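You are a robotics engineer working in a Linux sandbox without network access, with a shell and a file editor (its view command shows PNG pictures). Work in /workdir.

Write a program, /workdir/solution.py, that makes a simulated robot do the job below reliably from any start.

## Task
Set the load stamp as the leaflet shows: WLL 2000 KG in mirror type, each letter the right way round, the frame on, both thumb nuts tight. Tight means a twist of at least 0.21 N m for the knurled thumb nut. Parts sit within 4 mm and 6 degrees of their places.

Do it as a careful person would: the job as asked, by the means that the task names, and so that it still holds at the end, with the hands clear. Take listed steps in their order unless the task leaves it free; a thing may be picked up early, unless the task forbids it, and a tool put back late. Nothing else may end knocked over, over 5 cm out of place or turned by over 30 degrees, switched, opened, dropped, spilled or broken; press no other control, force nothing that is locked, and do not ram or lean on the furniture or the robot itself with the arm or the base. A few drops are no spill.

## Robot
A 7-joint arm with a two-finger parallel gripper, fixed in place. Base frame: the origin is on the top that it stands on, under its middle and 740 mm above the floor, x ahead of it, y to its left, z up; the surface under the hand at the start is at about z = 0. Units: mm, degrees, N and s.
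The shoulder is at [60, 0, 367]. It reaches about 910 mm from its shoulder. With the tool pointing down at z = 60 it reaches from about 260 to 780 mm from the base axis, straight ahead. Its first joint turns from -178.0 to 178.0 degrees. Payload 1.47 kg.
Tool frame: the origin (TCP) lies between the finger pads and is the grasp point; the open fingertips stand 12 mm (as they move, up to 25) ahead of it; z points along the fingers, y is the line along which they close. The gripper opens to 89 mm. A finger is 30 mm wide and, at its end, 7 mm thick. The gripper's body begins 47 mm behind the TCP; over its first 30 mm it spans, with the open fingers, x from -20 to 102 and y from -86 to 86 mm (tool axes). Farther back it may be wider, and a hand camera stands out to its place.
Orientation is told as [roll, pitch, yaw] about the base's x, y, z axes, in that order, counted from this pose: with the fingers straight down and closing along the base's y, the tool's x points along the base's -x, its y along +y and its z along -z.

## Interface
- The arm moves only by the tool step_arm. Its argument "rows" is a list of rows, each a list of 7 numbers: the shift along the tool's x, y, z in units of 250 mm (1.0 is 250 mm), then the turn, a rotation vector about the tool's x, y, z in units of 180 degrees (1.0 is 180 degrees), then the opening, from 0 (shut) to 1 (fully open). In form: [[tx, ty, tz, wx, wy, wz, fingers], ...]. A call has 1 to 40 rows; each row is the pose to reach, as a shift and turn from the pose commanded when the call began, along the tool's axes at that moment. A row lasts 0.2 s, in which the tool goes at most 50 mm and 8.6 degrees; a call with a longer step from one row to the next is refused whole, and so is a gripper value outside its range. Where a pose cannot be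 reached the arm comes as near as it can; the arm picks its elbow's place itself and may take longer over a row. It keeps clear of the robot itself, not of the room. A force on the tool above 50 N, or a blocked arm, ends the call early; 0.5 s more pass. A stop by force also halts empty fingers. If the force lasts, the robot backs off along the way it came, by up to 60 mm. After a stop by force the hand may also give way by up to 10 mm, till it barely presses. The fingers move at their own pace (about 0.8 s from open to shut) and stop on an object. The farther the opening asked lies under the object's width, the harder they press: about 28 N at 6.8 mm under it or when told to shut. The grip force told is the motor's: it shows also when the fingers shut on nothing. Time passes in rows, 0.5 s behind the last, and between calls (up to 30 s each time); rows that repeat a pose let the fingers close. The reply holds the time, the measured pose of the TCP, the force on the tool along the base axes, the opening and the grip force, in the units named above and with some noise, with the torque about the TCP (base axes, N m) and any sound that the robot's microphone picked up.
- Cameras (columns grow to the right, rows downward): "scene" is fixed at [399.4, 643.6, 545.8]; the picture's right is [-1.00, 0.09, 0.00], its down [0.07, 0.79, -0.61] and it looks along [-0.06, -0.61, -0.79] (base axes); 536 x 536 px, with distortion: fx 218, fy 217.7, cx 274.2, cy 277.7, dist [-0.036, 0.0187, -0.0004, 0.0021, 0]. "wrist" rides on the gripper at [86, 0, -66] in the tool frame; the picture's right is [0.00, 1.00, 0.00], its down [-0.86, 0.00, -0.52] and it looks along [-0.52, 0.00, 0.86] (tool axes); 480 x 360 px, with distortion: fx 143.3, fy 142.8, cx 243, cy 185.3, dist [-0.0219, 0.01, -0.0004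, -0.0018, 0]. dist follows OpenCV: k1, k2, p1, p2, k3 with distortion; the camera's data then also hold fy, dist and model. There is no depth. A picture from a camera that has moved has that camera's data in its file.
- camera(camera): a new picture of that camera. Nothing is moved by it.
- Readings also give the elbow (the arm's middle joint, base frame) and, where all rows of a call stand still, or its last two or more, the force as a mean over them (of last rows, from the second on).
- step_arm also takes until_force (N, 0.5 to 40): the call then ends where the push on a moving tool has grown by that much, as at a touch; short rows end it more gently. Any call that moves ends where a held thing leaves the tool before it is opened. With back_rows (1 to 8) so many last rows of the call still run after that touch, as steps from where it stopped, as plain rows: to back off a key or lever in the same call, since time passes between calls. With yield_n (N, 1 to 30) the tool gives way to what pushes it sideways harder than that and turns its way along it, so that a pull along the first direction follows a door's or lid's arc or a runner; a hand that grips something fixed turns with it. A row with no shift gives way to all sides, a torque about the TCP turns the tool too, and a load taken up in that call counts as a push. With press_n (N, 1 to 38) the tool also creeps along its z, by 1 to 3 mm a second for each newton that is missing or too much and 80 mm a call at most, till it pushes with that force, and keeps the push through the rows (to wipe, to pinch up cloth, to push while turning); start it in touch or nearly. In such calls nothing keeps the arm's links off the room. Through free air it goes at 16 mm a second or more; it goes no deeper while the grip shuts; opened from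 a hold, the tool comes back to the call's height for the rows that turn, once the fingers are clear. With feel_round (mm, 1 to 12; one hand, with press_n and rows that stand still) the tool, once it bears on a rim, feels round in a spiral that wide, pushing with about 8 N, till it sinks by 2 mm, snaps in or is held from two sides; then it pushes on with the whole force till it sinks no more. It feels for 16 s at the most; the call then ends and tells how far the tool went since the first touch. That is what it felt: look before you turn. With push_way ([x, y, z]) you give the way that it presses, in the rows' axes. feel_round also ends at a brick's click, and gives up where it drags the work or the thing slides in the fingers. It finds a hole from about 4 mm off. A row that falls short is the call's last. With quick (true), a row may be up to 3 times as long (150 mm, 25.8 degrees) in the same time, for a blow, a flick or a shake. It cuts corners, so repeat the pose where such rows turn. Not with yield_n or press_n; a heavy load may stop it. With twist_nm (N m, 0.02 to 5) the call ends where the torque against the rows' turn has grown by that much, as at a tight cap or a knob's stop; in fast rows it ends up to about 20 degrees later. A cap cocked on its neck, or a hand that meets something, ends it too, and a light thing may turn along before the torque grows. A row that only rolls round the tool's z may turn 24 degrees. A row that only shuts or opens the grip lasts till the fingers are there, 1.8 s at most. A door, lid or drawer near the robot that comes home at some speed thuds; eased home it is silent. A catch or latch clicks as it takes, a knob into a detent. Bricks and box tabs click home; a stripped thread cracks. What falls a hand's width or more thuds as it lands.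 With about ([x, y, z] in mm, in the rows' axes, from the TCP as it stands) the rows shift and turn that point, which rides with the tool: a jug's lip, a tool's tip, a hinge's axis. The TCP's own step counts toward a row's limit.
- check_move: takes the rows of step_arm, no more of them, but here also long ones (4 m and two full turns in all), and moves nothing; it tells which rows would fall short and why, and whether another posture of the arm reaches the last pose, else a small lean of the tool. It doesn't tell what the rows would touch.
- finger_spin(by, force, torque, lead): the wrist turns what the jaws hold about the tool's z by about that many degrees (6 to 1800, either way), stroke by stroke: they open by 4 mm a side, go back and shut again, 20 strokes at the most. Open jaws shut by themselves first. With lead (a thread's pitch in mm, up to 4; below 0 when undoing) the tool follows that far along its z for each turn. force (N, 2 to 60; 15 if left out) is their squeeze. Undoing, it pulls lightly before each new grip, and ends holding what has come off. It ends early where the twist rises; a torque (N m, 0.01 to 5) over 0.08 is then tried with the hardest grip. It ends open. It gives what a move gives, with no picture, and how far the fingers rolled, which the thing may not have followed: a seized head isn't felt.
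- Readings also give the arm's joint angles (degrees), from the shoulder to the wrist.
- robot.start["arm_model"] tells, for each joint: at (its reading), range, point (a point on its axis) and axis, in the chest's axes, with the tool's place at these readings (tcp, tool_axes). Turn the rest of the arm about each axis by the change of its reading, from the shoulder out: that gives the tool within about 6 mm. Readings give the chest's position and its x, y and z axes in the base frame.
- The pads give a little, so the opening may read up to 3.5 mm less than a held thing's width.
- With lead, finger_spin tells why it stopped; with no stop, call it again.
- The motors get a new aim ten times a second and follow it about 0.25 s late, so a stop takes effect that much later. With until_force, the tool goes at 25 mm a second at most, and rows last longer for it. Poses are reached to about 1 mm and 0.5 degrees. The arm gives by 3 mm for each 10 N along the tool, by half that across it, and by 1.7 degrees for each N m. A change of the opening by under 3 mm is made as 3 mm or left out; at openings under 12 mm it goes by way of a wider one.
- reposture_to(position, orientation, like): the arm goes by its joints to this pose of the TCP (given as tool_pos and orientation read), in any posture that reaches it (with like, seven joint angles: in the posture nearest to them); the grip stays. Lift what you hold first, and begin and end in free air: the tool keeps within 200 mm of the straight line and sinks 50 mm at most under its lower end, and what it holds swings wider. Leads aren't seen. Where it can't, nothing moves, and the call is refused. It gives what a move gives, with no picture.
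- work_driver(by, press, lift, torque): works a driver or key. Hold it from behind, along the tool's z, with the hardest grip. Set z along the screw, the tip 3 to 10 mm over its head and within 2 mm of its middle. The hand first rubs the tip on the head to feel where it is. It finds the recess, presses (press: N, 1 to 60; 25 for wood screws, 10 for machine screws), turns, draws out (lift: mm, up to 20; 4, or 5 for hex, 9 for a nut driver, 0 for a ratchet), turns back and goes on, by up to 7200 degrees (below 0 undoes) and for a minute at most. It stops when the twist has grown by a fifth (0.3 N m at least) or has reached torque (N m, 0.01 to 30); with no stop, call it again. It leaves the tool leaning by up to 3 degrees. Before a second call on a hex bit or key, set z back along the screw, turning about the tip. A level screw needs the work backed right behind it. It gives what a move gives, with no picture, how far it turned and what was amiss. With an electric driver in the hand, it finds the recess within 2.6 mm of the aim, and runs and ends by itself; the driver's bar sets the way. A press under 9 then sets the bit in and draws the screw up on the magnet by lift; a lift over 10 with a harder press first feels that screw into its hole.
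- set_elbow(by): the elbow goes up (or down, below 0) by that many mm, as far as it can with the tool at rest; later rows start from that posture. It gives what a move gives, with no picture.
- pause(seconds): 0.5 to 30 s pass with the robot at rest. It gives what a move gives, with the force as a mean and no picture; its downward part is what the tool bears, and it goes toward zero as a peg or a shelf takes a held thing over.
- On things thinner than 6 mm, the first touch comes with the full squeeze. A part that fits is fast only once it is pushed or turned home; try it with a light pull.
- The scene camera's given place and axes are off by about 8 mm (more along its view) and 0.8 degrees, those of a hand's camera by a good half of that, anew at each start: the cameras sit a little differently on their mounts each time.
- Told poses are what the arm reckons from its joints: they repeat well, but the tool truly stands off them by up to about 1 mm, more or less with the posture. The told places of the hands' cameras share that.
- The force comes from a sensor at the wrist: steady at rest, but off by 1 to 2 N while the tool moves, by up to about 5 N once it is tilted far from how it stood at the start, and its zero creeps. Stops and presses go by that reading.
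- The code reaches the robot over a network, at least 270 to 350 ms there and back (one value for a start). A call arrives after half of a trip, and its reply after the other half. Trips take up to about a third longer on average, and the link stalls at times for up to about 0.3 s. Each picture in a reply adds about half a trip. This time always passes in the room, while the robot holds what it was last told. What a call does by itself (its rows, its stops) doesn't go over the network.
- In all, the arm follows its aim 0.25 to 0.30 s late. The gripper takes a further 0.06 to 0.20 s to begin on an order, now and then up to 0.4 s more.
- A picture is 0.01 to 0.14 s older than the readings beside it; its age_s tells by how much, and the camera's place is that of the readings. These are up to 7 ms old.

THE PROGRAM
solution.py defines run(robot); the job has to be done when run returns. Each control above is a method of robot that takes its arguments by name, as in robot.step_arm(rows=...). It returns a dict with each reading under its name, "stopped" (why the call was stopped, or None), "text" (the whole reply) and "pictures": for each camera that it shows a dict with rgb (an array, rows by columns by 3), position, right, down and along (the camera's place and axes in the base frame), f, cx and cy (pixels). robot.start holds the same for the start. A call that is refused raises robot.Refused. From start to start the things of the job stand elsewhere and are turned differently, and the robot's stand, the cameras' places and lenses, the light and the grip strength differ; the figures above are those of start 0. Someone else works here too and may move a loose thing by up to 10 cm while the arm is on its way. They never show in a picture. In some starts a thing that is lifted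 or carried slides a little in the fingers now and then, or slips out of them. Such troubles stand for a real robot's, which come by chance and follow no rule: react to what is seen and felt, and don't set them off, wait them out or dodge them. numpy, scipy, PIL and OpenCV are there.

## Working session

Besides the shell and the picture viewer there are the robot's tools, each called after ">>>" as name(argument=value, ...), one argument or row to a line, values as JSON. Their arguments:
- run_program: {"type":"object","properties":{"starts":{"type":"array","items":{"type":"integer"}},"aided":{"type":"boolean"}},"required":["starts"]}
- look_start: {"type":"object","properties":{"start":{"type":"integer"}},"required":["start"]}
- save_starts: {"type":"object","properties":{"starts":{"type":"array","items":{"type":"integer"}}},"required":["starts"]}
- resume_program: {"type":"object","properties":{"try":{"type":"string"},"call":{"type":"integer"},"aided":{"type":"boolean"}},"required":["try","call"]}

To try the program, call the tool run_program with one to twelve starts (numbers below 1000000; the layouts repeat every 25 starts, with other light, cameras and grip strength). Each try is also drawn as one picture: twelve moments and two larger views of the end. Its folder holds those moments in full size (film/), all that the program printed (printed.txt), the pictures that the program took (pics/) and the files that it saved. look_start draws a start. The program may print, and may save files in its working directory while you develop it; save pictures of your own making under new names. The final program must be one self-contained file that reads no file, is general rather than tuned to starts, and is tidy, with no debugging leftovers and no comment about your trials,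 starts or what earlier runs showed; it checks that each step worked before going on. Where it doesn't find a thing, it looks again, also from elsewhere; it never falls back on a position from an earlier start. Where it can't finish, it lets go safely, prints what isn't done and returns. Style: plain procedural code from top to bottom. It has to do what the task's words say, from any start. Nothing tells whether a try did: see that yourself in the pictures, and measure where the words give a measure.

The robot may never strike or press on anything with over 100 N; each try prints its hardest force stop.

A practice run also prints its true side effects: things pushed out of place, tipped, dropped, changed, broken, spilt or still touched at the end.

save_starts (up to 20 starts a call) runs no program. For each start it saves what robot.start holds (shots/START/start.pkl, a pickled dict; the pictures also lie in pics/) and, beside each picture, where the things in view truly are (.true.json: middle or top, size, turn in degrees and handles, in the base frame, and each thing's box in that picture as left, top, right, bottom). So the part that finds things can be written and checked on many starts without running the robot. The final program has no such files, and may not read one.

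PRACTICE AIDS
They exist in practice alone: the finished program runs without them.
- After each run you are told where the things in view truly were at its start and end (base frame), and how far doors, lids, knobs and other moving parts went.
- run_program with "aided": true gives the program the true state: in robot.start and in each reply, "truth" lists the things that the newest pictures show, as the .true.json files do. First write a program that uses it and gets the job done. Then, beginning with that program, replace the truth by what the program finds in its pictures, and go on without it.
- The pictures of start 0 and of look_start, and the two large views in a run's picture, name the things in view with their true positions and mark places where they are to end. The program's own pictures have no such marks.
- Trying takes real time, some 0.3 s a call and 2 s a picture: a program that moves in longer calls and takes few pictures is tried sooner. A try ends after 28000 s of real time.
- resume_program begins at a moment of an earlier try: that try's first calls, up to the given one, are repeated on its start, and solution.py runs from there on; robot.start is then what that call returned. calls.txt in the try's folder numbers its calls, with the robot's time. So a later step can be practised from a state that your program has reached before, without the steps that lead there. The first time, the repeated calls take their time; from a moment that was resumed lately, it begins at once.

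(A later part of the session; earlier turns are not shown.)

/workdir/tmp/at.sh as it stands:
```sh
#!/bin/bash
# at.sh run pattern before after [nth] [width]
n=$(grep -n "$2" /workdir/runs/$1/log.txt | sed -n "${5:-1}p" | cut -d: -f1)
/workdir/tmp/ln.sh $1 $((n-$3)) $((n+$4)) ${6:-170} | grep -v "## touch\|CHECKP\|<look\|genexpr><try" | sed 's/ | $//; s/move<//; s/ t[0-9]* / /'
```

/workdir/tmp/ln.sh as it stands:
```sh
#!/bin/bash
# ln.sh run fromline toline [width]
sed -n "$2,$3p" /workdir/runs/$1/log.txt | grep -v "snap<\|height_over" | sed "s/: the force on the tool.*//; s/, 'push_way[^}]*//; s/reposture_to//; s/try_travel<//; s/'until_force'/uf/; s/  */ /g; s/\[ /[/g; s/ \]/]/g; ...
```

>>> run_program(
  starts=[503,505,519,508,509,510,511,512,515,516,517,520],
  aided=true,
)

```text
start 503: the program ran to its end; ended at 2098 s after 634 calls; force stops 0; side effects: none; picture: runs/032_start503/film.png
truly, at the start (base frame, mm): letter w block middle [362.0, 276.0, 15.0], turned -77.0 degrees; letter l block middle [425.0, 715.0, 15.0], turned 37.0 degrees; letter l block middle [363.0, 349.0, 15.0], turned 104.0 degrees; blank block middle [73.0, 665.0, 11.0], turned -64.0 degrees; figure two block middle [35.0, 623.0, 15.0], turned -62.0 degrees; zero block middle [219.0, -70.0, 15.0], turned 107.0 degrees; zero block middle [172.0, 751.0, 15.0], turned 100.0 degrees; zero block middle [352.0, 177.0, 24.0], turned -73.0 degrees; kilogram block middle [128.0, 437.0, 15.0], turned -172.0 degrees; clamp frame middle [-6.0, 401.0, 24.0], turned -72.0 degrees; knurled thumb nut middle [297.0, 416.0, 7.0], turned -67.0 degrees; knurled thumb nut middle [273.0, 304.0, 7.0], turned -90.0 degrees; frame rest middle [-6.0, 401.0, 11.0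], turned -72.0 degrees; type holder middle [248.0, 353.0, 22.0], turned -92.0 degrees; type board middle [259.0, 623.0, 11.0], turned -92.0 degrees; figure four block middle [313.0, 581.0, 24.0], turned -85.0 degrees
truly, at the end (base frame, mm): letter w block middle [197.0, 279.0, 30.0], turned -92.0 degrees; letter l block middle [198.0, 316.0, 30.0], turned -92.0 degrees; letter l block middle [197.0, 300.0, 30.0], turned -92.0 degrees; blank block middle [198.0, 330.0, 26.0], turned -92.0 degrees; figure two block middle [199.0, 345.0, 30.0], turned -92.0 degrees; zero block middle [200.0, 382.0, 30.0], turned -92.0 degrees; zero block middle [201.0, 401.0, 30.0], turned 88.0 degrees; zero block middle [200.0, 363.0, 30.0], turned -92.0 degrees; kilogram block middle [202.0, 427.0, 30.0], turned -92.0 degrees; clamp frame middle [200.0, 355.0, 25.0], turned -92.0 degrees; knurled thumb nut middle [195.0, 226.0, 34.0], turned 135.0 degrees; knurled thumb nut middle [204.0, 484.0, 35.0], turned -7.0 degrees; type holder middle [248.0, 353.0, 22.0], turned -92.0 degrees; type board middle [258.0, 95.0, 11.0], turned -91.0 degrees; letter t block middle [313.0, 54.0, 24.0], turned -97.0 degrees; frame rest middle [-6.0, 401.0, 11.0], turned -72.0 degrees
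DONE

start 505: the program ran to its end; ended at 1928 s after 761 calls; force stops 0; side effects: none; picture: runs/032_start505/film.png
truly, at the start (base frame, mm): letter w block middle [276.0, -208.0, 24.0], turned 84.0 degrees; letter l block middle [483.0, -71.0, 15.0], turned 179.0 degrees; letter l block middle [226.0, -81.0, 24.0], turned 84.0 degrees; blank block middle [589.0, 228.0, 20.0], turned 24.0 degrees; figure two block middle [710.0, 92.0, 15.0], turned 166.0 degrees; zero block middle [153.0, -233.0, 24.0], turned -11.0 degrees; zero block middle [491.0, 426.0, 13.0], turned -160.0 degrees; zero block middle [187.0, -102.0, 24.0], turned -138.0 degrees; kilogram block middle [267.0, -134.0, 24.0], turned 37.0 degrees; clamp frame middle [272.0, 163.0, 24.0], turned -109.0 degrees; knurled thumb nut middle [603.0, 61.0, 7.0], turned -137.0 degrees; knurled thumb nut middle [361.0, -57.0, 7.0], turned -114.0 degrees; figure four block middle [536.0, 212.0, 24.0], turned -146.0 degrees; type board middle [546.0, 280.0, 11.0], turned -153.0 degrees; type holder middle [398.0, 7.0, 22.0], turned -134.0 degrees; frame rest middle [272.0, 163.0, 11.0], turned -109.0 degrees
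truly, at the end (base frame, mm): letter w block middle [310.0, -13.0, 30.0], turned -134.0 degrees; letter l block middle [325.0, 2.0, 30.0], turned -134.0 degrees; letter l block middle [336.0, 13.0, 30.0], turned -134.0 degrees; blank block middle [346.0, 23.0, 26.0], turned 46.0 degrees; figure two block middle [356.0, 34.0, 30.0], turned -134.0 degrees; zero block middle [369.0, 47.0, 30.0], turned -134.0 degrees; zero block middle [395.0, 74.0, 30.0], turned -134.0 degrees; zero block middle [382.0, 61.0, 30.0], turned -134.0 degrees; clamp frame middle [364.0, 41.0, 25.0], turned -134.0 degrees; knurled thumb nut middle [273.0, -51.0, 34.0], turned -2.0 degrees; type holder middle [398.0, 7.0, 22.0], turned -134.0 degrees; type board middle [218.0, -190.0, 11.0], turned -135.0 degrees; letter t block middle [229.0, -258.0, 24.0], turned -141.0 degrees; frame rest middle [272.0, 163.0, 11.0], turned -109.0 degrees; leaflet middle [584.0, -156.0, 133.0], turned -134.0 degrees; type board middle [546.0, 280.0, 11.0], turned -153.0 degrees
Trouble in setting block 5 (2): the 2 has slipped in the fingers.
Trouble in setting block 5 (2): the 2 has slipped in the fingers.
DONE

start 519: the program ran to its end; ended at 1549 s after 619 calls; force stops 0; side effects: none; picture: runs/032_start519/film.png
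truly, at the start (base frame, mm): letter w block middle [367.0, 87.0, 24.0], turned 98.0 degrees; letter l block middle [340.0, 767.0, 15.0], turned -41.0 degrees; letter l block middle [230.0, 7.0, 24.0], turned 34.0 degrees; blank block middle [491.0, 428.0, 11.0], turned -123.0 degrees; figure two block middle [466.0, 330.0, 15.0], turned 166.0 degrees; zero block middle [439.0, -21.0, 15.0], turned 73.0 degrees; zero block middle [188.0, 600.0, 15.0], turned -66.0 degrees; zero block middle [202.0, -41.0, 15.0], turned -37.0 degrees; kilogram block middle [308.0, 130.0, 24.0], turned -72.0 degrees; clamp frame middle [119.0, 373.0, 24.0], turned -113.0 degrees; knurled thumb nut middle [387.0, 419.0, 7.0], turned -114.0 degrees; knurled thumb nut middle [463.0, 198.0, 7.0], turned -85.0 degrees; letter t block middle [328.0, 44.0, 24.0], turned -98.0 degrees; type board middle [275.0, 86.0, 11.0], turned -92.0 degrees; leaflet middle [614.0, 315.0, 133.0], turned -95.0 degrees; type holder middle [360.0, 336.0, 22.0], turned -95.0 degrees
truly, at the end (base frame, mm): letter w block middle [305.0, 264.0, 30.0], turned -95.0 degrees; letter l block middle [307.0, 285.0, 30.0], turned -95.0 degrees; letter l block middle [308.0, 301.0, 30.0], turned -95.0 degrees; blank block middle [310.0, 315.0, 26.0], turned -95.0 degrees; figure two block middle [311.0, 330.0, 30.0], turned -95.0 degrees; zero block middle [314.0, 367.0, 30.0], turned -95.0 degrees; zero block middle [312.0, 348.0, 30.0], turned -95.0 degrees; zero block middle [315.0, 386.0, 30.0], turned 85.0 degrees; kilogram block middle [317.0, 412.0, 30.0], turned -95.0 degrees; clamp frame middle [312.0, 340.0, 25.0], turned -95.0 degrees; knurled thumb nut middle [301.0, 212.0, 34.0], turned 114.0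 degrees; knurled thumb nut middle [322.0, 469.0, 35.0], turned -21.0 degrees; type holder middle [360.0, 336.0, 22.0], turned -95.0 degrees; type board middle [275.0, 86.0, 11.0], turned -92.0 degrees; letter t block middle [328.0, 44.0, 24.0], turned -98.0 degrees; frame rest middle [119.0, 373.0, 11.0], turned -113.0 degrees
DONE

start 508: the program ran to its end; ended at 1639 s after 623 calls; force stops 0; side effects: none; picture: runs/032_start508/film.png
truly, at the start (base frame, mm): letter w block middle [174.0, -364.0, 15.0], turned -142.0 degrees; letter l block middle [558.0, 126.0, 24.0], turned 81.0 degrees; letter l block middle [347.0, -315.0, 24.0], turned 119.0 degrees; blank block middle [811.0, 173.0, 11.0], turned 86.0 degrees; figure two block middle [668.0, 338.0, 15.0], turned -74.0 degrees; zero block middle [74.0, -259.0, 15.0], turned 6.0 degrees; zero block middle [711.0, 83.0, 24.0], turned 14.0 degrees; zero block middle [468.0, -229.0, 15.0], turned 166.0 degrees; kilogram block middle [332.0, -196.0, 24.0], turned -22.0 degrees; clamp frame middle [264.0, 43.0, 24.0], turned -148.0 degrees; knurled thumb nut middle [570.0, -130.0, 7.0], turned 97.0 degrees; knurled thumb nut middle [504.0, -141.0, 7.0], turned -152.0 degrees; figure four block middle [676.0, 41.0, 24.0], turned -126.0 degrees; type holder middle [471.0, -66.0, 22.0], turned -136.0 degrees; type board middle [663.0, 107.0, 11.0], turned -133.0 degrees; frame rest middle [264.0, 43.0, 11.0], turned -148.0 degrees
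truly, at the end (base frame, mm): letter w block middle [383.0, -84.0, 30.0], turned -136.0 degrees; letter l block middle [398.0, -69.0, 30.0], turned -136.0 degrees; letter l block middle [410.0, -58.0, 30.0], turned -136.0 degrees; blank block middle [420.0, -48.0, 26.0], turned -136.0 degrees; figure two block middle [430.0, -38.0, 30.0], turned -136.0 degrees; zero block middle [471.0, 1.0, 30.0], turned 44.0 degrees; zero block middle [443.0, -25.0, 30.0], turned -136.0 degrees; zero block middle [457.0, -12.0, 30.0], turned 44.0 degrees; kilogram block middle [489.0, 19.0, 30.0], turned -136.0 degrees; clamp frame middle [438.0, -30.0, 25.0], turned -137.0 degrees; knurled thumb nut middle [344.0, -120.0, 34.0], turned -66.0 degrees; knurled thumb nut middle [530.0, 58.0, 35.0], turned -138.0 degrees; type holder middle [471.0, -66.0, 22.0], turned -136.0 degrees; type board middle [278.0, -247.0, 11.0], turned -138.0 degrees; frame rest middle [264.0, 43.0, 11.0], turned -148.0 degrees; letter t block middle [285.0, -315.0, 24.0], turned -144.0 degrees
Trouble in tightening the first nut: the nut is not where it was.
DONE

start 509: the program ran to its end; ended at 1714 s after 702 calls; force stops 0; side effects: none; picture: runs/032_start509/film.png
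truly, at the start (base frame, mm): letter w block middle [199.0, -156.0, 24.0], turned 137.0 degrees; letter l block middle [569.0, 323.0, 24.0], turned 7.0 degrees; letter l block middle [597.0, 0.0, 15.0], turned -68.0 degrees; blank block middle [613.0, 294.0, 20.0], turned 163.0 degrees; figure two block middle [653.0, 421.0, 20.0], turned -2.0 degrees; zero block middle [219.0, -287.0, 15.0], turned -154.0 degrees; zero block middle [790.0, 345.0, 10.0], turned -149.0 degrees; zero block middle [280.0, -138.0, 24.0], turned -101.0 degrees; kilogram block middle [465.0, -125.0, 15.0], turned -35.0 degrees; clamp frame middle [334.0, 205.0, 24.0], turned -145.0 degrees; knurled thumb nut middle [671.0, 99.0, 7.0], turned 165.0 degrees; knurled thumb nut middle [476.0, -57.0, 7.0], turned -171.0 degrees; frame rest middle [334.0, 205.0, 11.0], turned -145.0 degrees; type holder middle [469.0, 31.0, 22.0], turned -138.0 degrees; figure four block middle [655.0, 248.0, 24.0], turned -119.0 degrees; type board middle [634.0, 313.0, 11.0], turned -126.0 degrees
truly, at the end (base frame, mm): letter w block middle [381.0, 16.0, 30.0], turned -138.0 degrees; letter l block middle [408.0, 41.0, 30.0], turned -138.0 degrees; letter l block middle [396.0, 30.0, 30.0], turned -138.0 degrees; blank block middle [418.0, 50.0, 26.0], turned -138.0 degrees; figure two block middle [429.0, 60.0, 30.0], turned -138.0 degrees; zero block middle [456.0, 85.0, 30.0], turned 42.0 degrees; zero block middle [470.0, 98.0, 30.0], turned -138.0 degrees; zero block middle [442.0, 73.0, 30.0], turned 42.0 degrees; kilogram block middle [489.0, 115.0, 30.0], turned -138.0 degrees; clamp frame middle [437.0, 66.0, 25.0], turned -138.0 degrees; knurled thumb nut middle [341.0, -20.0, 34.0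], turned -1.0 degrees; knurled thumb nut middle [532.0, 154.0, 35.0], turned -87.0 degrees; type holder middle [470.0, 31.0, 22.0], turned -138.0 degrees; type board middle [286.0, -161.0, 11.0], turned -141.0 degrees; letter t block middle [290.0, -229.0, 24.0], turned -146.0 degrees; frame rest middle [334.0, 205.0, 11.0], turned -145.0 degrees
DONE

start 510: the program ran to its end; ended at 1793 s after 626 calls; force stops 0; side effects: none; picture: runs/032_start510/film.png
truly, at the start (base frame, mm): letter w block middle [218.0, -73.0, 24.0], turned 44.0 degrees; letter l block middle [593.0, 95.0, 15.0], turned 165.0 degrees; letter l block middle [351.0, -141.0, 24.0], turned -54.0 degrees; blank block middle [348.0, 142.0, 11.0], turned 106.0 degrees; figure two block middle [441.0, 393.0, 15.0], turned -134.0 degrees; zero block middle [163.0, -244.0, 15.0], turned 135.0 degrees; zero block middle [584.0, 479.0, 15.0], turned -143.0 degrees; zero block middle [244.0, -141.0, 24.0], turned -103.0 degrees; kilogram block middle [248.0, -233.0, 20.0], turned 169.0 degrees; clamp frame middle [252.0, 217.0, 24.0], turned -149.0 degrees; knurled thumb nut middle [549.0, 42.0, 7.0], turned 49.0 degrees; knurled thumb nut middle [488.0, -29.0, 7.0], turned -92.0 degrees; leaflet middle [638.0, -79.0, 133.0], turned -129.0 degrees; type holder middle [440.0, 80.0, 22.0], turned -129.0 degrees; type board middle [260.0, -113.0, 11.0], turned -126.0 degrees; letter t block middle [281.0, -178.0, 24.0], turned -132.0 degrees
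truly, at the end (base frame, mm): letter w block middle [354.0, 52.0, 30.0], turned -129.0 degrees; letter l block middle [367.0, 68.0, 30.0], turned -129.0 degrees; letter l block middle [377.0, 81.0, 30.0], turned -129.0 degrees; blank block middle [386.0, 92.0, 26.0], turned -129.0 degrees; figure two block middle [395.0, 103.0, 30.0], turned -129.0 degrees; zero block middle [418.0, 132.0, 30.0], turned 51.0 degrees; zero block middle [406.0, 117.0, 30.0], turned 51.0 degrees; zero block middle [430.0, 147.0, 30.0], turned 51.0 degrees; kilogram block middle [446.0, 167.0, 30.0], turned -129.0 degrees; clamp frame middle [402.0, 111.0, 25.0], turned -129.0 degrees; knurled thumb nut middle [320.0, 11.0, 34.0], turned -118.0 degrees; knurled thumb nut middle [482.0, 212.0, 35.0], turned -24.0 degrees; type holder middle [439.0, 80.0, 22.0], turned -129.0 degrees; type board middle [260.0, -113.0, 11.0], turned -126.0 degrees; letter t block middle [281.0, -178.0, 24.0], turned -132.0 degrees; frame rest middle [252.0, 217.0, 11.0], turned -149.0 degrees
DONE

start 511: the program ran to its end; ended at 1825 s after 762 calls; force stops 0; side effects: none; picture: runs/032_start511/film.png
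truly, at the start (base frame, mm): letter w block middle [151.0, -257.0, 15.0], turned -78.0 degrees; letter l block middle [423.0, 315.0, 15.0], turned -24.0 degrees; letter l block middle [328.0, 81.0, 15.0], turned -120.0 degrees; blank block middle [764.0, 250.0, 11.0], turned 170.0 degrees; figure two block middle [765.0, 184.0, 24.0], turned -132.0 degrees; zero block middle [109.0, -184.0, 10.0], turned 24.0 degrees; zero block middle [696.0, 233.0, 24.0], turned -41.0 degrees; zero block middle [266.0, -171.0, 24.0], turned 39.0 degrees; kilogram block middle [337.0, -169.0, 24.0], turned 76.0 degrees; clamp frame middle [266.0, 130.0, 24.0], turned -129.0 degrees; knurled thumb nut middle [555.0, -55.0, 7.0], turned -174.0 degrees; knurled thumb nut middle [455.0, -133.0, 7.0], turned 173.0 degrees; type holder middle [446.0, 12.0, 22.0], turned -136.0 degrees; leaflet middle [639.0, -165.0, 133.0], turned -136.0 degrees; figure four block middle [652.0, 130.0, 24.0], turned -130.0 degrees; frame rest middle [266.0, 130.0, 11.0], turned -129.0 degrees
truly, at the end (base frame, mm): letter w block middle [355.0, 1.0, 30.0], turned -138.0 degrees; letter l block middle [370.0, 15.0, 30.0], turned -138.0 degrees; letter l block middle [382.0, 25.0, 30.0], turned -138.0 degrees; blank block middle [393.0, 35.0, 26.0], turned 42.0 degrees; figure two block middle [404.0, 45.0, 30.0], turned -138.0 degrees; zero block middle [417.0, 57.0, 30.0], turned -138.0 degrees; zero block middle [431.0, 70.0, 30.0], turned -138.0 degrees; zero block middle [446.0, 82.0, 30.0], turned -138.0 degrees; kilogram block middle [464.0, 99.0, 30.0], turned -138.0 degrees; clamp frame middle [410.0, 50.0, 25.0], turned -138.0 degrees; knurled thumb nut middle [506.0, 137.0, 35.0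], turned -106.0 degrees; knurled thumb nut middle [314.0, -36.0, 34.0], turned 22.0 degrees; type holder middle [443.0, 14.0, 22.0], turned -138.0 degrees; type board middle [246.0, -160.0, 11.0], turned -133.0 degrees; frame rest middle [266.0, 130.0, 11.0], turned -129.0 degrees; letter t block middle [259.0, -227.0, 24.0], turned -139.0 degrees
Trouble in setting block 5 (2): the 2 has slipped in the fingers.
Trouble in setting block 7 (0): the 0 is not where it was.
Trouble in tightening the first nut: the nut is not down on the frame.
DONE

start 512: the program ran to its end; ended at 1560 s after 567 calls; force stops 0; side effects: none; picture: runs/032_start512/film.png
truly, at the start (base frame, mm): letter w block middle [340.0, -7.0, 24.0], turned 53.0 degrees; letter l block middle [316.0, 651.0, 24.0], turned 69.0 degrees; letter l block middle [208.0, -99.0, 15.0], turned 85.0 degrees; blank block middle [322.0, 606.0, 20.0], turned 166.0 degrees; figure two block middle [241.0, 572.0, 15.0], turned -124.0 degrees; zero block middle [334.0, -101.0, 15.0], turned 50.0 degrees; zero block middle [420.0, 550.0, 24.0], turned 7.0 degrees; zero block middle [489.0, 217.0, 15.0], turned -104.0 degrees; kilogram block middle [554.0, 3.0, 15.0], turned -113.0 degrees; clamp frame middle [145.0, 359.0, 24.0], turned -106.0 degrees; knurled thumb nut middle [510.0, 389.0, 7.0], turned -12.0 degrees; knurled thumb nut middle [481.0, 139.0, 7.0], turned -107.0 degrees; frame rest middle [145.0, 359.0, 11.0], turned -106.0 degrees; type holder middle [386.0, 295.0, 22.0], turned -96.0 degrees; type board middle [427.0, 587.0, 11.0], turned -88.0 degrees; figure four block middle [484.0, 549.0, 24.0], turned -81.0 degrees
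truly, at the end (base frame, mm): letter w block middle [329.0, 225.0, 30.0], turned -97.0 degrees; letter l block middle [332.0, 246.0, 30.0], turned -97.0 degrees; letter l block middle [333.0, 262.0, 30.0], turned -97.0 degrees; blank block middle [335.0, 276.0, 26.0], turned -97.0 degrees; figure two block middle [337.0, 291.0, 30.0], turned -96.0 degrees; zero block middle [343.0, 347.0, 30.0], turned 84.0 degrees; zero block middle [341.0, 328.0, 30.0], turned -96.0 degrees; zero block middle [338.0, 309.0, 30.0], turned -96.0 degrees; kilogram block middle [346.0, 372.0, 30.0], turned -96.0 degrees; clamp frame middle [338.0, 301.0, 25.0], turned -97.0 degrees; knurled thumb nut middle [323.0, 172.0, 34.0], turned 173.0 degrees; knurled thumb nut middle [352.0, 429.0, 35.0], turned -32.0 degrees; type holder middle [386.0, 295.0, 22.0], turned -96.0 degrees; type board middle [358.0, 27.0, 11.0], turned -96.0 degrees; letter t block middle [408.0, -19.0, 24.0], turned -102.0 degrees; frame rest middle [145.0, 359.0, 11.0], turned -106.0 degrees
DONE

start 515: the program ran to its end; ended at 1662 s after 707 calls; force stops 0; side effects: none; picture: runs/032_start515/film.png
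truly, at the start (base frame, mm): letter w block middle [257.0, -128.0, 13.0], turned 135.0 degrees; letter l block middle [616.0, 227.0, 24.0], turned 18.0 degrees; letter l block middle [123.0, -267.0, 24.0], turned -169.0 degrees; blank block middle [417.0, 275.0, 11.0], turned -166.0 degrees; figure two block middle [573.0, 117.0, 24.0], turned 75.0 degrees; zero block middle [210.0, -275.0, 24.0], turned -153.0 degrees; zero block middle [498.0, 152.0, 24.0], turned 147.0 degrees; zero block middle [397.0, -267.0, 15.0], turned -64.0 degrees; kilogram block middle [287.0, -441.0, 15.0], turned -34.0 degrees; clamp frame middle [278.0, 16.0, 24.0], turned -131.0 degrees; knurled thumb nut middle [532.0, -16.0, 7.0], turned -142.0 degrees; knurled thumb nut middle [341.0, -24.0, 7.0], turned 45.0 degrees; leaflet middle [604.0, -271.0, 133.0], turned -136.0 degrees; type holder middle [426.0, -89.0, 22.0], turned -136.0 degrees; type board middle [234.0, -278.0, 11.0], turned -136.0 degrees; frame rest middle [278.0, 16.0, 11.0], turned -131.0 degrees
truly, at the end (base frame, mm): letter w block middle [337.0, -107.0, 30.0], turned -136.0 degrees; letter l block middle [352.0, -92.0, 30.0], turned -136.0 degrees; letter l block middle [364.0, -81.0, 30.0], turned -136.0 degrees; blank block middle [374.0, -71.0, 26.0], turned 44.0 degrees; figure two block middle [384.0, -61.0, 30.0], turned -136.0 degrees; zero block middle [411.0, -35.0, 30.0], turned -136.0 degrees; zero block middle [397.0, -48.0, 30.0], turned 44.0 degrees; zero block middle [424.0, -21.0, 30.0], turned 44.0 degrees; kilogram block middle [443.0, -4.0, 30.0], turned -136.0 degrees; clamp frame middle [391.0, -54.0, 25.0], turned -136.0 degrees; knurled thumb nut middle [299.0, -144.0, 34.0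], turned 31.0 degrees; knurled thumb nut middle [484.0, 36.0, 35.0], turned 123.0 degrees; type holder middle [426.0, -89.0, 22.0], turned -136.0 degrees; type board middle [234.0, -278.0, 11.0], turned -136.0 degrees; frame rest middle [278.0, 16.0, 11.0], turned -131.0 degrees; letter t block middle [243.0, -345.0, 24.0], turned -142.0 degrees
Trouble in setting block 5 (2): the 2 has slipped in the fingers.
Trouble in tightening the first nut: the nut is not where it was.
DONE

start 516: the program ran to its end; ended at 1996 s after 854 calls; force stops 0; side effects: none; picture: runs/032_start516/film.png
truly, at the start (base frame, mm): letter w block middle [272.0, 205.0, 15.0], turned 145.0 degrees; letter l block middle [642.0, -186.0, 15.0], turned -94.0 degrees; letter l block middle [249.0, 144.0, 8.0], turned 140.0 degrees; blank block middle [654.0, -273.0, 20.0], turned 68.0 degrees; figure two block middle [766.0, -255.0, 15.0], turned 109.0 degrees; zero block middle [364.0, 160.0, 24.0], turned 152.0 degrees; zero block middle [513.0, -489.0, 15.0], turned 114.0 degrees; zero block middle [341.0, 92.0, 24.0], turned -39.0 degrees; kilogram block middle [385.0, -252.0, 15.0], turned -139.0 degrees; clamp frame middle [651.0, 6.0, 24.0], turned 138.0 degrees; knurled thumb nut middle [456.0, -330.0, 7.0], turned 73.0 degrees; knurled thumb nut middle [337.0, -192.0, 7.0], turned 154.0 degrees; type board middle [330.0, 71.0, 11.0], turned 130.0 degrees; letter t block middle [262.0, 66.0, 24.0], turned 124.0 degrees; frame rest middle [651.0, 6.0, 11.0], turned 138.0 degrees; type holder middle [459.0, -165.0, 22.0], turned 132.0 degrees
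truly, at the end (base frame, mm): letter w block middle [444.0, -76.0, 30.0], turned 132.0 degrees; letter l block middle [458.0, -91.0, 30.0], turned 132.0 degrees; letter l block middle [469.0, -103.0, 30.0], turned 132.0 degrees; blank block middle [478.0, -114.0, 26.0], turned 132.0 degrees; figure two block middle [488.0, -125.0, 30.0], turned 132.0 degrees; zero block middle [501.0, -138.0, 30.0], turned 132.0 degrees; zero block middle [526.0, -166.0, 30.0], turned -48.0 degrees; zero block middle [514.0, -152.0, 30.0], turned 132.0 degrees; kilogram block middle [543.0, -185.0, 30.0], turned 132.0 degrees; clamp frame middle [495.0, -132.0, 25.0], turned 132.0 degrees; knurled thumb nut middle [409.0, -37.0, 34.0], turned -45.0 degrees; knurled thumb nut middle [582.0, -228.0, 35.0], turned -140.0 degrees; type holder middle [459.0, -165.0, 22.0], turned 132.0 degrees; type board middle [330.0, 71.0, 11.0], turned 130.0 degrees; letter t block middle [262.0, 66.0, 24.0], turned 124.0 degrees; frame rest middle [651.0, 6.0, 11.0], turned 138.0 degrees
Trouble in setting block 3 (L): the L has slipped in the fingers.
Trouble in setting block 4 (blank): the blank has slipped in the fingers.
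Trouble in setting block 7 (0): the 0 has slipped in the fingers.
Trouble in tightening the second nut: the nut has slipped in the fingers.
DONE

start 517: the program ran to its end; ended at 1726 s after 668 calls; force stops 0; side effects: none; picture: runs/032_start517/film.png
truly, at the start (base frame, mm): letter w block middle [727.0, -263.0, 24.0], turned -107.0 degrees; letter l block middle [336.0, -295.0, 15.0], turned 54.0 degrees; letter l block middle [578.0, -36.0, 15.0], turned 145.0 degrees; blank block middle [109.0, -399.0, 6.0], turned 83.0 degrees; figure two block middle [83.0, -256.0, 24.0], turned 108.0 degrees; zero block middle [652.0, -121.0, 24.0], turned -25.0 degrees; zero block middle [385.0, -295.0, 15.0], turned -170.0 degrees; zero block middle [441.0, -302.0, 15.0], turned 17.0 degrees; kilogram block middle [848.0, -217.0, 16.0], turned -13.0 degrees; clamp frame middle [441.0, -397.0, 24.0], turned 4.0 degrees; knurled thumb nut middle [243.0, -37.0, 7.0], turned -158.0 degrees; knurled thumb nut middle [476.0, -18.0, 7.0], turned -121.0 degrees; leaflet middle [378.0, 112.0, 133.0], turned 6.0 degrees; type holder middle [405.0, -141.0, 22.0], turned 6.0 degrees; figure four block middle [165.0, -186.0, 24.0], turned 21.0 degrees; type board middle [731.0, -204.0, 11.0], turned -1.0 degrees
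truly, at the end (base frame, mm): letter w block middle [485.0, -182.0, 30.0], turned 6.0 degrees; letter l block middle [464.0, -184.0, 30.0], turned 6.0 degrees; letter l block middle [449.0, -186.0, 30.0], turned 6.0 degrees; blank block middle [435.0, -187.0, 26.0], turned 6.0 degrees; figure two block middle [420.0, -189.0, 30.0], turned 6.0 degrees; zero block middle [364.0, -195.0, 30.0], turned -174.0 degrees; zero block middle [383.0, -193.0, 30.0], turned 6.0 degrees; zero block middle [402.0, -191.0, 30.0], turned -174.0 degrees; kilogram block middle [339.0, -197.0, 30.0], turned 6.0 degrees; clamp frame middle [409.0, -189.0, 25.0], turned 6.0 degrees; knurled thumb nut middle [282.0, -204.0, 35.0], turned -101.0 degrees; knurled thumb nut middle [538.0, -176.0, 34.0], turned 94.0 degrees; type holder middle [405.0, -141.0, 22.0], turned 6.0 degrees; type board middle [731.0, -204.0, 11.0], turned -1.0 degrees; letter t block middle [771.0, -150.0, 24.0], turned -7.0 degrees; frame rest middle [441.0, -397.0, 11.0], turned 4.0 degrees
DONE

start 520: the program ran to its end; ended at 1908 s after 765 calls; force stops 0; side effects: none; picture: runs/032_start520/film.png
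truly, at the start (base frame, mm): letter w block middle [385.0, 93.0, 24.0], turned 103.0 degrees; letter l block middle [266.0, 312.0, 15.0], turned -24.0 degrees; letter l block middle [497.0, 94.0, 15.0], turned -97.0 degrees; blank block middle [392.0, 724.0, 6.0], turned -50.0 degrees; figure two block middle [260.0, 649.0, 9.0], turned 172.0 degrees; zero block middle [330.0, 73.0, 24.0], turned -38.0 degrees; zero block middle [206.0, 562.0, 15.0], turned -117.0 degrees; zero block middle [210.0, -58.0, 24.0], turned 7.0 degrees; kilogram block middle [261.0, 371.0, 15.0], turned -107.0 degrees; clamp frame middle [148.0, 350.0, 24.0], turned -97.0 degrees; knurled thumb nut middle [533.0, 437.0, 7.0], turned -136.0 degrees; knurled thumb nut middle [497.0, 262.0, 7.0], turned -109.0 degrees; type holder middle [403.0, 310.0, 22.0], turned -94.0 degrees; frame rest middle [148.0, 350.0, 11.0], turned -97.0 degrees; figure four block middle [447.0, 565.0, 24.0], turned -97.0 degrees; type board middle [403.0, 617.0, 11.0], turned -104.0 degrees
truly, at the end (base frame, mm): letter w block middle [348.0, 238.0, 30.0], turned -94.0 degrees; letter l block middle [351.0, 275.0, 30.0], turned -94.0 degrees; letter l block middle [350.0, 259.0, 30.0], turned -94.0 degrees; blank block middle [352.0, 289.0, 26.0], turned -94.0 degrees; figure two block middle [353.0, 304.0, 30.0], turned -94.0 degrees; zero block middle [356.0, 341.0, 30.0], turned 86.0 degrees; zero block middle [354.0, 322.0, 30.0], turned 86.0 degrees; zero block middle [357.0, 360.0, 30.0], turned 86.0 degrees; kilogram block middle [359.0, 385.0, 30.0], turned -94.0 degrees; clamp frame middle [354.0, 313.0, 25.0], turned -94.0 degrees; knurled thumb nut middle [344.0, 185.0, 34.0], turned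 73.0 degrees; knurled thumb nut middle [363.0, 442.0, 35.0], turned -70.0 degrees; type holder middle [402.0, 310.0, 22.0], turned -94.0 degrees; type board middle [298.0, 7.0, 11.0], turned -88.0 degrees; letter t block middle [354.0, -31.0, 24.0], turned -94.0 degrees; frame rest middle [148.0, 350.0, 11.0], turned -97.0 degrees
Trouble in setting block 8 (0): the 0 is not where it was.
Trouble in setting block 9 (KG): the KG has slipped in the fingers.
DONE
```

```bash
cd /workdir; grep TRUE runs/032_start505/log.txt | tail -17 | cut -c1-120; python3 tmp/tight.py 032 | cut -c1-200; cat tmp/tight.py
```

```text
   TRUE nut [-129.     1.1   35. ] yaw 114 tilt 0 [28.0, 41.0] {}
   TRUE W [75.6 -0.4 30. ] yaw 0 tilt 0 [15.0, 45.0] {}
   TRUE L [54.4 -0.1 30. ] yaw 0 tilt 0 [15.0, 45.0] {}
   TRUE L [38.8  0.  30. ] yaw 0 tilt 0 [15.0, 45.0] {}
   TRUE blank [24.7  0.1 26. ] yaw -180 tilt 0 [15.0, 37.0] {}
   TRUE 2 [ 9.8 -0.4 30. ] yaw 0 tilt 0 [15.0, 45.0] {}
   TRUE 0 [-8.6 -0.2 30. ] yaw 0 tilt 0 [15.0, 45.0] {}
   TRUE 0 [-46.   -0.6  30. ] yaw 0 tilt 0 [15.0, 46.0] {}
   TRUE 0 [-27.7  -0.8  30. ] yaw 0 tilt 0 [15.0, 45.0] {}
   TRUE KG [-71.5  -0.3  30. ] yaw 0 tilt 0 [15.0, 46.0] {}
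   TRUE frame [-0.8  0.4 25. ] yaw 0 tilt 0 [23.0, 28.0] {}
   TRUE nut [128.6  -0.2  34. ] yaw 132 tilt 0 [28.0, 41.0] {}
   TRUE nut [-129.5   -1.2   35. ] yaw 114 tilt 0 [28.0, 41.0] {}
   TRUE holder [-0.3 48.5 22. ] yaw 0 tilt 0 [0.0, 44.0] {}
   TRUE board [266.4  57.9  11. ] yaw -1 tilt 0 [0.0, 21.0] {}
   TRUE T [307.2 113.3  24. ] yaw -7 tilt 0 [9.0, 40.0] {}
   TRUE rest [ -23.5 -150.7   11. ] yaw 25 tilt 0 [0.0, 21.0] {}
032_start503 
    450 420 420 420 410 390 338 251 310 58! [+0.02 ok r3]
    720 720 612! [-0.02 ->0.14] 157! [-0.03 ->0.13] 216! [-0.05 ok r14] [-0.01 ok r4]
032_start505 
    720 720 720 128! [+0.03 ok r8]
    720 720 613! [-0.02 ok r10] [-0.12 ->0.18] 720 21! [+0.06 ok r8]
032_start508 
    720 720 720 117! [+0.03 ok r9]
    720 720 673! [+0.05 ->0.26] 7! [+0.08 ok r4] [-0.02 ok r17]
032_start509 
    720 720 720 138! [-0.03 ok r10]
    720 720 600! [+0.00 ok r8] [+0.09 ok r4]
032_start510 
    720 720 720 184! [+0.02 ok r4]
    720 720 600(it turns too hard, or the strokes slip, at about 0.24 N m) [+0.00 ok r20] [-0.06 ->0.21] 631 520 720 1! [+0.13 ok r3]
032_start511 
    720 720 720 127! [+0.02 ok r11] [-0.02 ok r16]
    720 720 607! [-0.01 ok r10] [-0.07 ok r18]
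032_start512 
    720 720 720 100! [+0.06 ok r9]
    720 720 633! [+0.08 ok r4] [+0.00 ->0.20] 58! [+0.04 ->0.10] 68! [+0.10 ok r3]
032_start515 
    720 720 720 143! [+0.04 ok r9]
    720 720 626! [+0.10 ok r6] [+0.00 ->0.17] 95! [+0.17 ok r3]
032_start516 
    720 720 720 110! [+0.07 ok r4]
    720 720 606(it turns too hard, or the strokes slip, at about 0.24 N m) [+0.02 ok r10] [-0.08 ->0.28] 152! [+0.04 ok r3]
032_start517 
    720 720 720 190! [+0.01 ok r4]
    720 720 622! [+0.06 ok r6] [+0.09 ->0.11] 35! [+0.08 ->0.12] 10! [-0.01 ok r5]
032_start519 
    720 720 720 126! [+0.07 ok r3]
    720 720 610(it turns too hard, or the strokes slip, at about 0.24 N m) [+0.00 ok r11] [+0.01 ->0.10] 1! [+0.04 ok r3]
032_start520 
    720 720 720 136! [-0.02 ok r9]
    720 720 621! [-0.03 ->0.19] 1! [+0.01 ok r6] [+0.06 ok r4]
import sys,re,glob
for r in sorted(glob.glob(f'/workdir/runs/{sys.argv[1]}*')):
    out=''; last=0
    for l in open(r+'/log.txt'):
        if l.startswith('STEP 11') or l.startswith('STEP 12'): out+='\n   '
        T=re.search(r' T \[([^\]]*)\]',l); T=T and float(T.group(1).split()[2])
        if 'finger_spin' in l:
            m=re.search(r'rolled: ([-\d.]+)',l); s=re.search(r'stopped: (.*)',l)
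            out+=f" {float(m.group(1)):.0f}"+('' if not s else '!' if 'torque asked' in s.group(1) else '('+s.group(1)[:60]+')')
        if 'stands_twist' in l:
            m=re.search(r'stopped in row (\d+)',l); out+=f" [{last:+.2f}"+(f" ok r{m.group(1)}]" if m else f" ->{T:.2f}]")
        if T is not None: last=T
    print(r[-12:],out)
```

```bash
cd /workdir && tmp/at.sh 032_start511 "nut is not down" 62 6 1 210
```

```text
641 pick_up<take_part 2 {uf: 8} uvz [92.9 160.2 57] rpy [0 0 -23.6] F [-1.5 0.6 0.2] T [-0.1 -0.22 -0.01] op 43.2
642 touch<g 6 {uf: 6} uvz [92.4 160.3 26.8] rpy [-0 -0.1 -23.6] F [-1.3 0.7 0.1] T [-0.11 -0.19 0] op 43.2
643 grip<pick_up 3 uvz [92.4 160.3 27.1] rpy [0.1 0 -23.6] F [-1.3 0.7 0.2] T [-0.09 -0.21 0] op 28.0
644 pick_up<take_part 3 uvz [92.7 159.9 87.2] rpy [0 0 -23.6] F [-1.3 0.8 -0.3] T [-0.14 -0.19 0] op 28.0
 TRUE nut [-34.4 173 7] yaw -38 tilt 0 [0.0, 13.0] {}
 TRUE nut [127.8 1.1 107] yaw -57 tilt 0 [100.0, 114.0] {}
 HELD nut uvz[128.8 -0.1 100.2] yaw30 lean0 s74
 ## holder_stays True 0.0s
647 lower_onto<put_nut_on 2 {uf: 6} uvz [129.2 1 83.3] rpy [0.4 0.1 -30.1] F [-1.3 0.4 -0.3] T [-0.07 -0.17 -0.01] op 28.0
648 touch<g 15 {uf: 3} uvz [129 1.2 71.6] rpy [0.4 0.1 -30] F [-1.8 0 -0.2] T [-0.01 -0.25 0] op 28.0 | stopped in row 8
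649 feel_into<g 11 {'press_n': 6, 'feel_round': 4} uvz [128 -0.4 62.6] rpy [0.3 -0.3 -30.1] F [-0.8 -0.2 4.2] T [0.03 -0.2 -0.03] op 28.0 | the tool went since the first touch: [-0.6, 1.7, -9.0] / st
650 swing_to<feel_into<g uvz [127.9 -0.3 62.6] rpy [0.3 -0.4 -30.1] F [-1.7 -1.7 -1.2] T [0.08 -0.25 -0.01] op 28.0
 ## feel_into True 0.0s
651 grip<release 3 uvz [127.6 0.4 62.5] rpy [0.3 -0.4 -30.1] F [-1.4 -0.3 0.1] T [-0.05 -0.23 0] op 40.0
652 put_nut_on<fasten 2 uvz [127.5 0.2 112.6] rpy [0.3 -0.3 -30.1] F [-1.6 0.2 0] T [-0.04 -0.22 -0.01] op 40.0
653 grip<fasten 3 uvz [127.8 0.1 112.7] rpy [0.3 -0.4 -30.1] F [-1.4 0.3 0.2] T [-0.05 -0.23 -0.01] op 88.8
 ## fit_edges 206 2v frame uvz[1 0.1 23] yaw-0 lean0 s268 0.0s
658 grip<come_over_nut 3 uvz [147.8 65.2 123.2] rpy [0.2 0 46.7] F [-1.6 0.5 -0] T [-0.11 -0.21 -0.01] op 40.0
660 touch<g 9 {uf: 6} uvz [128.9 -0 56.9] rpy [-0.2 0.3 30] F [-1.5 0.6 0.2] T [-0.09 -0.22 0] op 40.0
661 grip<run_nut_down 3 uvz [128.3 1.3 57.7] rpy [0 0.3 30] F [-2.5 2.1 0.4] T [-0.04 -0.21 -0.01] op 27.5
662 run_nut_down<fasten<insist finger_spin {'by': 720, 'force': 25, 'torque': 0.27, 'lead': 1.25} uvz [127.1 0.6 55.3] rpy [-0.3 -0.7 -150.2] F [-1.4 0.2 0.4] T [-0.02 -0.2 0] op 41.5 | fingers rolled: 72
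663 grip<run_nut_down 3 uvz [127.1 0.6 55.3] rpy [-0.3 -0.7 -150.2] F [-1.4 0.2 0.6] T [-0.07 -0.17 0] op 41.5
664 touch<g 1 {uf: 6} uvz [128.3 -0.9 57.1] rpy [0.1 0.2 -150.2] F [-1.8 0.4 0.3] T [-0.08 -0.24 0] op 41.5
665 grip<run_nut_down 3 uvz [127.4 0.9 57.4] rpy [-0.2 0.1 -150.2] F [-2.3 2.8 0.2] T [-0.07 -0.16 -0.02] op 27.5
666 run_nut_down<fasten<insist finger_spin {'by': 720, 'force': 25, 'torque': 0.27, 'lead': 1.25} uvz [127.2 0.6 56.6] rpy [-0.4 0.6 -150] F [-1.5 0.6 -0.5] T [-0.08 -0.23 -0.01] op 41.5 | fingers rolled:
667 grip<run_nut_down 3 uvz [127.2 0.6 56.6] rpy [-0.4 0.6 -150] F [-1.6 0.6 0.1] T [-0.11 -0.24 -0.01] op 41.5
668 touch<g 1 {uf: 6} uvz [128.5 0.1 56.6] rpy [-0.4 0.1 -150] F [-1.6 0.4 0.3] T [-0.07 -0.22 -0.01] op 41.5
669 grip<run_nut_down 3 uvz [128.1 1.2 57] rpy [-0.6 0.1 -150] F [-2.5 2.1 0.7] T [0.04 -0.18 -0.02] op 27.5
670 run_nut_down<fasten<insist finger_spin {'by': 720, 'force': 25, 'torque': 0.27, 'lead': 1.25} uvz [127 -6.4 57.7] rpy [-0.8 0.3 -155.9] F [-1.6 0.2 0.2] T [-0.1 -0.25 -0.01] op 62.5 | fingers rolled: 
671 grip<run_nut_down 3 uvz [127 -6.4 57.7] rpy [-0.8 0.3 -155.9] F [-1.5 0.5 0.1] T [-0.07 -0.19 -0.01] op 40.5
672 touch<g 2 {uf: 6} uvz [129.4 -0.2 57.6] rpy [-0.2 -0.1 -155.9] F [-1.6 0.4 0.1] T [-0.07 -0.24 -0.01] op 40.5
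673 grip<run_nut_down 3 uvz [131.8 -4.7 56.7] rpy [0.4 -0.1 -155.8] F [0.5 -4.8 3.1] T [-0.38 -0.27 0.05] op 26.8
674 run_nut_down<fasten<insist finger_spin {'by': 720, 'force': 25, 'torque': 0.27, 'lead': 1.25} uvz [126.8 -7.9 56.2] rpy [0 0 -63] F [-1.4 1 0.1] T [-0.14 -0.18 0] op 41.2 | fingers rolled: 127.0 / str
675 grip<run_nut_down 3 uvz [126.8 -7.9 56.2] rpy [0 0 -63] F [-1.3 0.9 0.1] T [-0.14 -0.17 -0.01] op 41.2
676 touch<g 2 {uf: 6} uvz [129.1 0.3 57] rpy [0 0 -63] F [-1.4 0.4 0.4] T [-0.06 -0.2 -0.01] op 41.2
677 grip<run_nut_down 3 uvz [124 -1.9 57.8] rpy [-0.4 0 -62.4] F [-10.2 -5.3 0.5] T [-0.23 -0.07 0.02] op 27.2
678 stands_twist<run_nut_down 30 {'twist_nm': np.float64(0.23500000000000001)} uvz [124.5 -2.1 57.7] rpy [-0.5 -0.2 -67.4] F [-1.1 -0.2 2.7] T [-0.21 -0.21 0] op 27.2 | stopped in row 11: the torque 
679 grip<run_nut_down 3 uvz [124.4 -2.2 57.7] rpy [-0.5 -0.1 -67.4] F [-1.4 0.6 0.7] T [-0.09 -0.15 0] op 40.5
680 run_nut_down<fasten 2 uvz [124.4 -2.3 103] rpy [-0.4 0 -67.4] F [-1.7 0.9 0.3] T [-0.13 -0.23 -0.01] op 40.5
681 grip<come_over_nut 3 uvz [124.2 -2.1 103] rpy [-0.5 -0.1 -67.4] F [-1.4 0.7 0.2] T [-0.14 -0.19 0] op 15.2
683 touch<g 26 {uf: 4} uvz [128.8 1.1 68.9] rpy [-0.1 -0.1 -60.1] F [-1.5 1 0.9] T [-0.14 -0.19 -0.01] op 15.2 | stopped in row 24
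684 touch<g 5 {uf: 4} uvz [129.1 0.7 68.9] rpy [-0.1 -0.1 -60.1] F [-1.3 0.2 0.5] T [-0.06 -0.18 0] op 15.2 | stopped in row 2
685 nut_is_down<fasten 2 uvz [129.5 -0.8 111.5] rpy [0.4 0.3 -59.6] F [-1.6 0.9 -0.2] T [-0.16 -0.22 -0.01] op 15.2
PRINT Trouble in tightening the first nut: the nut is not down on the frame.
686 let_go<insist<run pause {'seconds': 0.5} uvz [129.2 -0.7 111.2] rpy [0.4 0.2 -59.5] F [-1.6 0.8 -0] T [-0.13 -0.24 -0.01] op 15.2
687 touch<g 1 {uf: 20} uvz [129.5 -1.1 120.2] rpy [0.4 0.2 -59.5] F [-1.2 0.7 -0.2] T [-0.13 -0.17 -0.01] op 15.2
688 grip<fasten 3 uvz [129.4 -1 120.1] rpy [0.4 0.2 -59.5] F [-1.4 0.6 0] T [-0.11 -0.19 -0.01] op 88.5
```

```bash
cd /workdir && grep -h finger_spin runs/032_start511/log.txt | cut -c90-460; echo; grep -h finger_spin runs/032_start503/log.txt | cut -c90-460; echo;  grep -h finger_spin runs/032_start510/log.txt | cut -c90-460;  echo;  grep -h finger_spin runs/032_start505/log.txt | cut -c90-460 | tail -3
```

```text
 'lead': 1.25} uvz [127.1   0.6  55.3] rpy [  -0.3   -0.7 -150.2] F [-1.4  0.2  0.4] T [-0.02 -0.2   0.  ] op 41.5 | fingers rolled: 720.0 / strokes: 5
 'lead': 1.25} uvz [127.2   0.6  56.6] rpy [  -0.4    0.6 -150. ] F [-1.5  0.6 -0.5] T [-0.08 -0.23 -0.01] op 41.5 | fingers rolled: 720.0 / strokes: 6
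 'lead': 1.25} uvz [127.   -6.4  57.7] rpy [  -0.8    0.3 -155.9] F [-1.6  0.2  0.2] T [-0.1  -0.25 -0.01] op 62.5 | fingers rolled: 720.0 / strokes: 6
 'lead': 1.25} uvz [126.8  -7.9  56.2] rpy [  0.   0. -63.] F [-1.4  1.   0.1] T [-0.14 -0.18  0.  ] op 41.2 | fingers rolled: 127.0 / strokes: 4 / stopped: the twist at the wrist rose to the torque asked for
 'lead': 1.25} uvz [-129.2    0.8   55.8] rpy [ -0.6   0.6 -90. ] F [-1.3  0.9  0.5] T [-0.13 -0.18 -0.01] op 41.2 | fingers rolled: 720.0 / strokes: 5
 'lead': 1.25} uvz [-129.2    0.7   57.2] rpy [  0.   -0.4 -90.6] F [-1.4  0.4  0.7] T [-0.08 -0.19 -0.01] op 41.2 | fingers rolled: 720.0 / strokes: 6
 'lead': 1.25} uvz [-129.5    0.6   56.2] rpy [   0.4   -1.1 -160.6] F [-1.9 -0.   0.5] T [-0.03 -0.27  0.  ] op 41.2 | fingers rolled: 607.0 / strokes: 6 / stopped: the twist at the wrist rose to the torque asked for

 'lead': 1.25} uvz [129.    0.4  56.8] rpy [   0.3   -0.4 -121.2] F [ 0.2 -0.2 -0.2] T [0.03 0.02 0.01] op 41.0 | fingers rolled: 450.0 / strokes: 8
 'lead': 1.25} uvz [128.6  -0.3  56.1] rpy [   0.4   -1.  -121.2] F [ 0.1 -0.2  0.4] T [ 0.04 -0.03 -0.01] op 41.0 | fingers rolled: 420.0 / strokes: 7
 'lead': 1.25} uvz [129.5   1.   56.5] rpy [   0.1    0.3 -121.8] F [ 0.1 -0.2 -0.3] T [0.05 0.   0.02] op 41.0 | fingers rolled: 420.0 / strokes: 7
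 'lead': 1.25} uvz [128.9   0.2  55.5] rpy [  -0.2    0.9 -122.6] F [ 0.  -0.3 -0.3] T [ 0.06 -0.06  0.  ] op 41.0 | fingers rolled: 420.0 / strokes: 7
 'lead': 1.25} uvz [129.2   0.8  56.1] rpy [  -0.1   -0.  -113.4] F [ 0.2 -0.4  0.1] T [ 0.06 -0.02  0.  ] op 41.4 | fingers rolled: 410.0 / strokes: 7
 'lead': 1.25} uvz [129.3   0.9  57.2] rpy [  -0.3   -0.6 -111.1] F [ 0.1 -0.2 -0.3] T [ 0.01 -0.03  0.01] op 41.4 | fingers rolled: 390.0 / strokes: 8
 'lead': 1.25} uvz [129.2   0.2  58.1] rpy [   0.    -0.8 -112.6] F [-0.  -0.6  0. ] T [ 0.12 -0.03 -0.01] op 41.4 | fingers rolled: 338.0 / strokes: 7
 'lead': 1.25} uvz [129.5   0.4  59.1] rpy [   0.3   -0.1 -146.2] F [-0.7 -1.  -0.3] T [ 0.06 -0.05  0.  ] op 41.4 | fingers rolled: 251.0 / strokes: 6
 'lead': 1.25} uvz [129.1  -0.1  58.7] rpy [  -0.2   -0.6 -117.8] F [-0.4 -0.1 -0.2] T [ 0.06 -0.05 -0.02] op 41.4 | fingers rolled: 310.0 / strokes: 7
 'lead': 1.25} uvz [129.    0.7  56.5] rpy [  0.   -0.3 -92.3] F [-0.4 -0.3 -0. ] T [ 0.08 -0.06 -0.02] op 41.4 | fingers rolled: 58.0 / strokes: 4 / stopped: the twist at the wrist rose to the torque asked for
 'lead': 1.25} uvz [-128.6    1.    55.4] rpy [  -0.3   -0.2 -120.6] F [-0.5 -0.5 -0.5] T [ 0.13 -0.08 -0.02] op 41.0 | fingers rolled: 720.0 / strokes: 5
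 'lead': 1.25} uvz [-128.9    0.4   55.1] rpy [  -0.2   -0.7 -121.1] F [-0.7 -0.2 -0.2] T [ 0.05 -0.1  -0.02] op 41.0 | fingers rolled: 720.0 / strokes: 5
 'lead': 1.25} uvz [-128.8    0.8   54.3] rpy [  0.3  -0.4 -49.9] F [-0.4 -0.4 -0.3] T [ 0.1  -0.12 -0.03] op 41.0 | fingers rolled: 612.0 / strokes: 6 / stopped: the twist at the wrist rose to the torque asked for
 'lead': 1.25} uvz [-128.5    0.6   56.2] rpy [ 0.1 -0.5  8.9] F [-0.2 -0.1 -0.4] T [ 0.05 -0.08 -0.03] op 42.6 | fingers rolled: 157.0 / strokes: 5 / stopped: the twist at the wrist rose to the torque asked for
 'lead': 1.25} uvz [-128.3    0.9   56.7] rpy [ 0.1 -0.3 11.3] F [-0.2 -0.6 -0.2] T [ 0.12 -0.06 -0.02] op 42.6 | fingers rolled: 216.0 / strokes: 4 / stopped: the twist at the wrist rose to the torque asked for

 'lead': 1.25} uvz [128.7  -0.   54.4] rpy [   0.1    0.4 -150.4] F [-0.3 -2.1 -0.1] T [ 0.29 -0.05 -0.01] op 41.7 | fingers rolled: 720.0 / strokes: 6
 'lead': 1.25} uvz [129.2   0.   53.8] rpy [  -0.8    0.4 -150.8] F [-0.2 -2.   0. ] T [0.3  0.01 0.  ] op 41.7 | fingers rolled: 720.0 / strokes: 6
 'lead': 1.25} uvz [128.4   0.2  55.4] rpy [   0.7    0.4 -151.6] F [-0.5 -2.1 -0.1] T [ 0.29 -0.06  0.02] op 41.7 | fingers rolled: 720.0 / strokes: 6
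 'lead': 1.25} uvz [128.6   0.6  56.5] rpy [ -0.2   0.3 -64.2] F [-0.5 -1.8  0.1] T [ 0.27 -0.03 -0.01] op 41.7 | fingers rolled: 184.0 / strokes: 6 / stopped: the twist at the wrist rose to the torque asked for
 'lead': 1.25} uvz [-129.3    1.1   55.1] rpy [   0.3   -1.  -119.8] F [-0.3 -2.  -0.3] T [ 0.25 -0.04 -0.01] op 41.7 | fingers rolled: 720.0 / strokes: 6
 'lead': 1.25} uvz [-129.6    1.1   55.1] rpy [   0.4    0.4 -120.3] F [-0.6 -2.  -0.1] T [ 0.26 -0.09  0.01] op 41.7 | fingers rolled: 720.0 / strokes: 6
 'lead': 1.25} uvz [-129.     0.9   53.9] rpy [  0.1  -0.8 156. ] F [-0.3 -2.  -0.3] T [ 0.3  -0.02 -0.02] op 42.1 | fingers rolled: 600.0 / strokes: 6 / stopped: it turns too hard, or the strokes slip, at about 0.24 N m
 'lead': 1.25} uvz [129.   -1.2  57.5] rpy [-0.1 -0.4 84.7] F [-0.2 -2.1 -0.5] T [ 0.28 -0.01  0.01] op 42.5 | fingers rolled: 631.0 / strokes: 8
 'lead': 1.25} uvz [129.3  -0.3  59.6] rpy [-0.5  0.4 83.6] F [-0.7 -1.6 -1. ] T [ 0.22 -0.07  0.  ] op 41.3 | fingers rolled: 520.0 / strokes: 9
 'lead': 1.25} uvz [129.4   0.6  57.5] rpy [ -0.3  -0.3 -94.2] F [-0.1 -1.8 -0.1] T [ 0.26 -0.06 -0.01] op 41.3 | fingers rolled: 720.0 / strokes: 6
 'lead': 1.25} uvz [129.3  -1.3  57.7] rpy [ -0.3   0.2 -98.4] F [-0.5 -1.7  0.1] T [ 0.24 -0.11  0.  ] op 41.7 | fingers rolled: 1.0 / strokes: 2 / stopped: the twist at the wrist rose to the torque asked for

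 'lead': 1.25} uvz [-127.3    1.    55.7] rpy [  -0.3   -0.7 -168.8] F [-0.6 -0.   0.4] T [-0.04 -0.11 -0.01] op 41.0 | fingers rolled: 613.0 / strokes: 6 / stopped: the twist at the wrist rose to the torque asked for
 'lead': 1.25} uvz [129.3   0.1  57.6] rpy [-0.3  0.6 17.2] F [-0.5 -0.1  0. ] T [-0.01 -0.11 -0.01] op 42.2 | fingers rolled: 720.0 / strokes: 8
 'lead': 1.25} uvz [128.6   0.1  57.8] rpy [ 0.1  0.  -4.3] F [-0.3 -0.2  0.6] T [ 0.01 -0.08 -0.02] op 42.6 | fingers rolled: 21.0 / strokes: 2 / stopped: the twist at the wrist rose to the torque asked for
```

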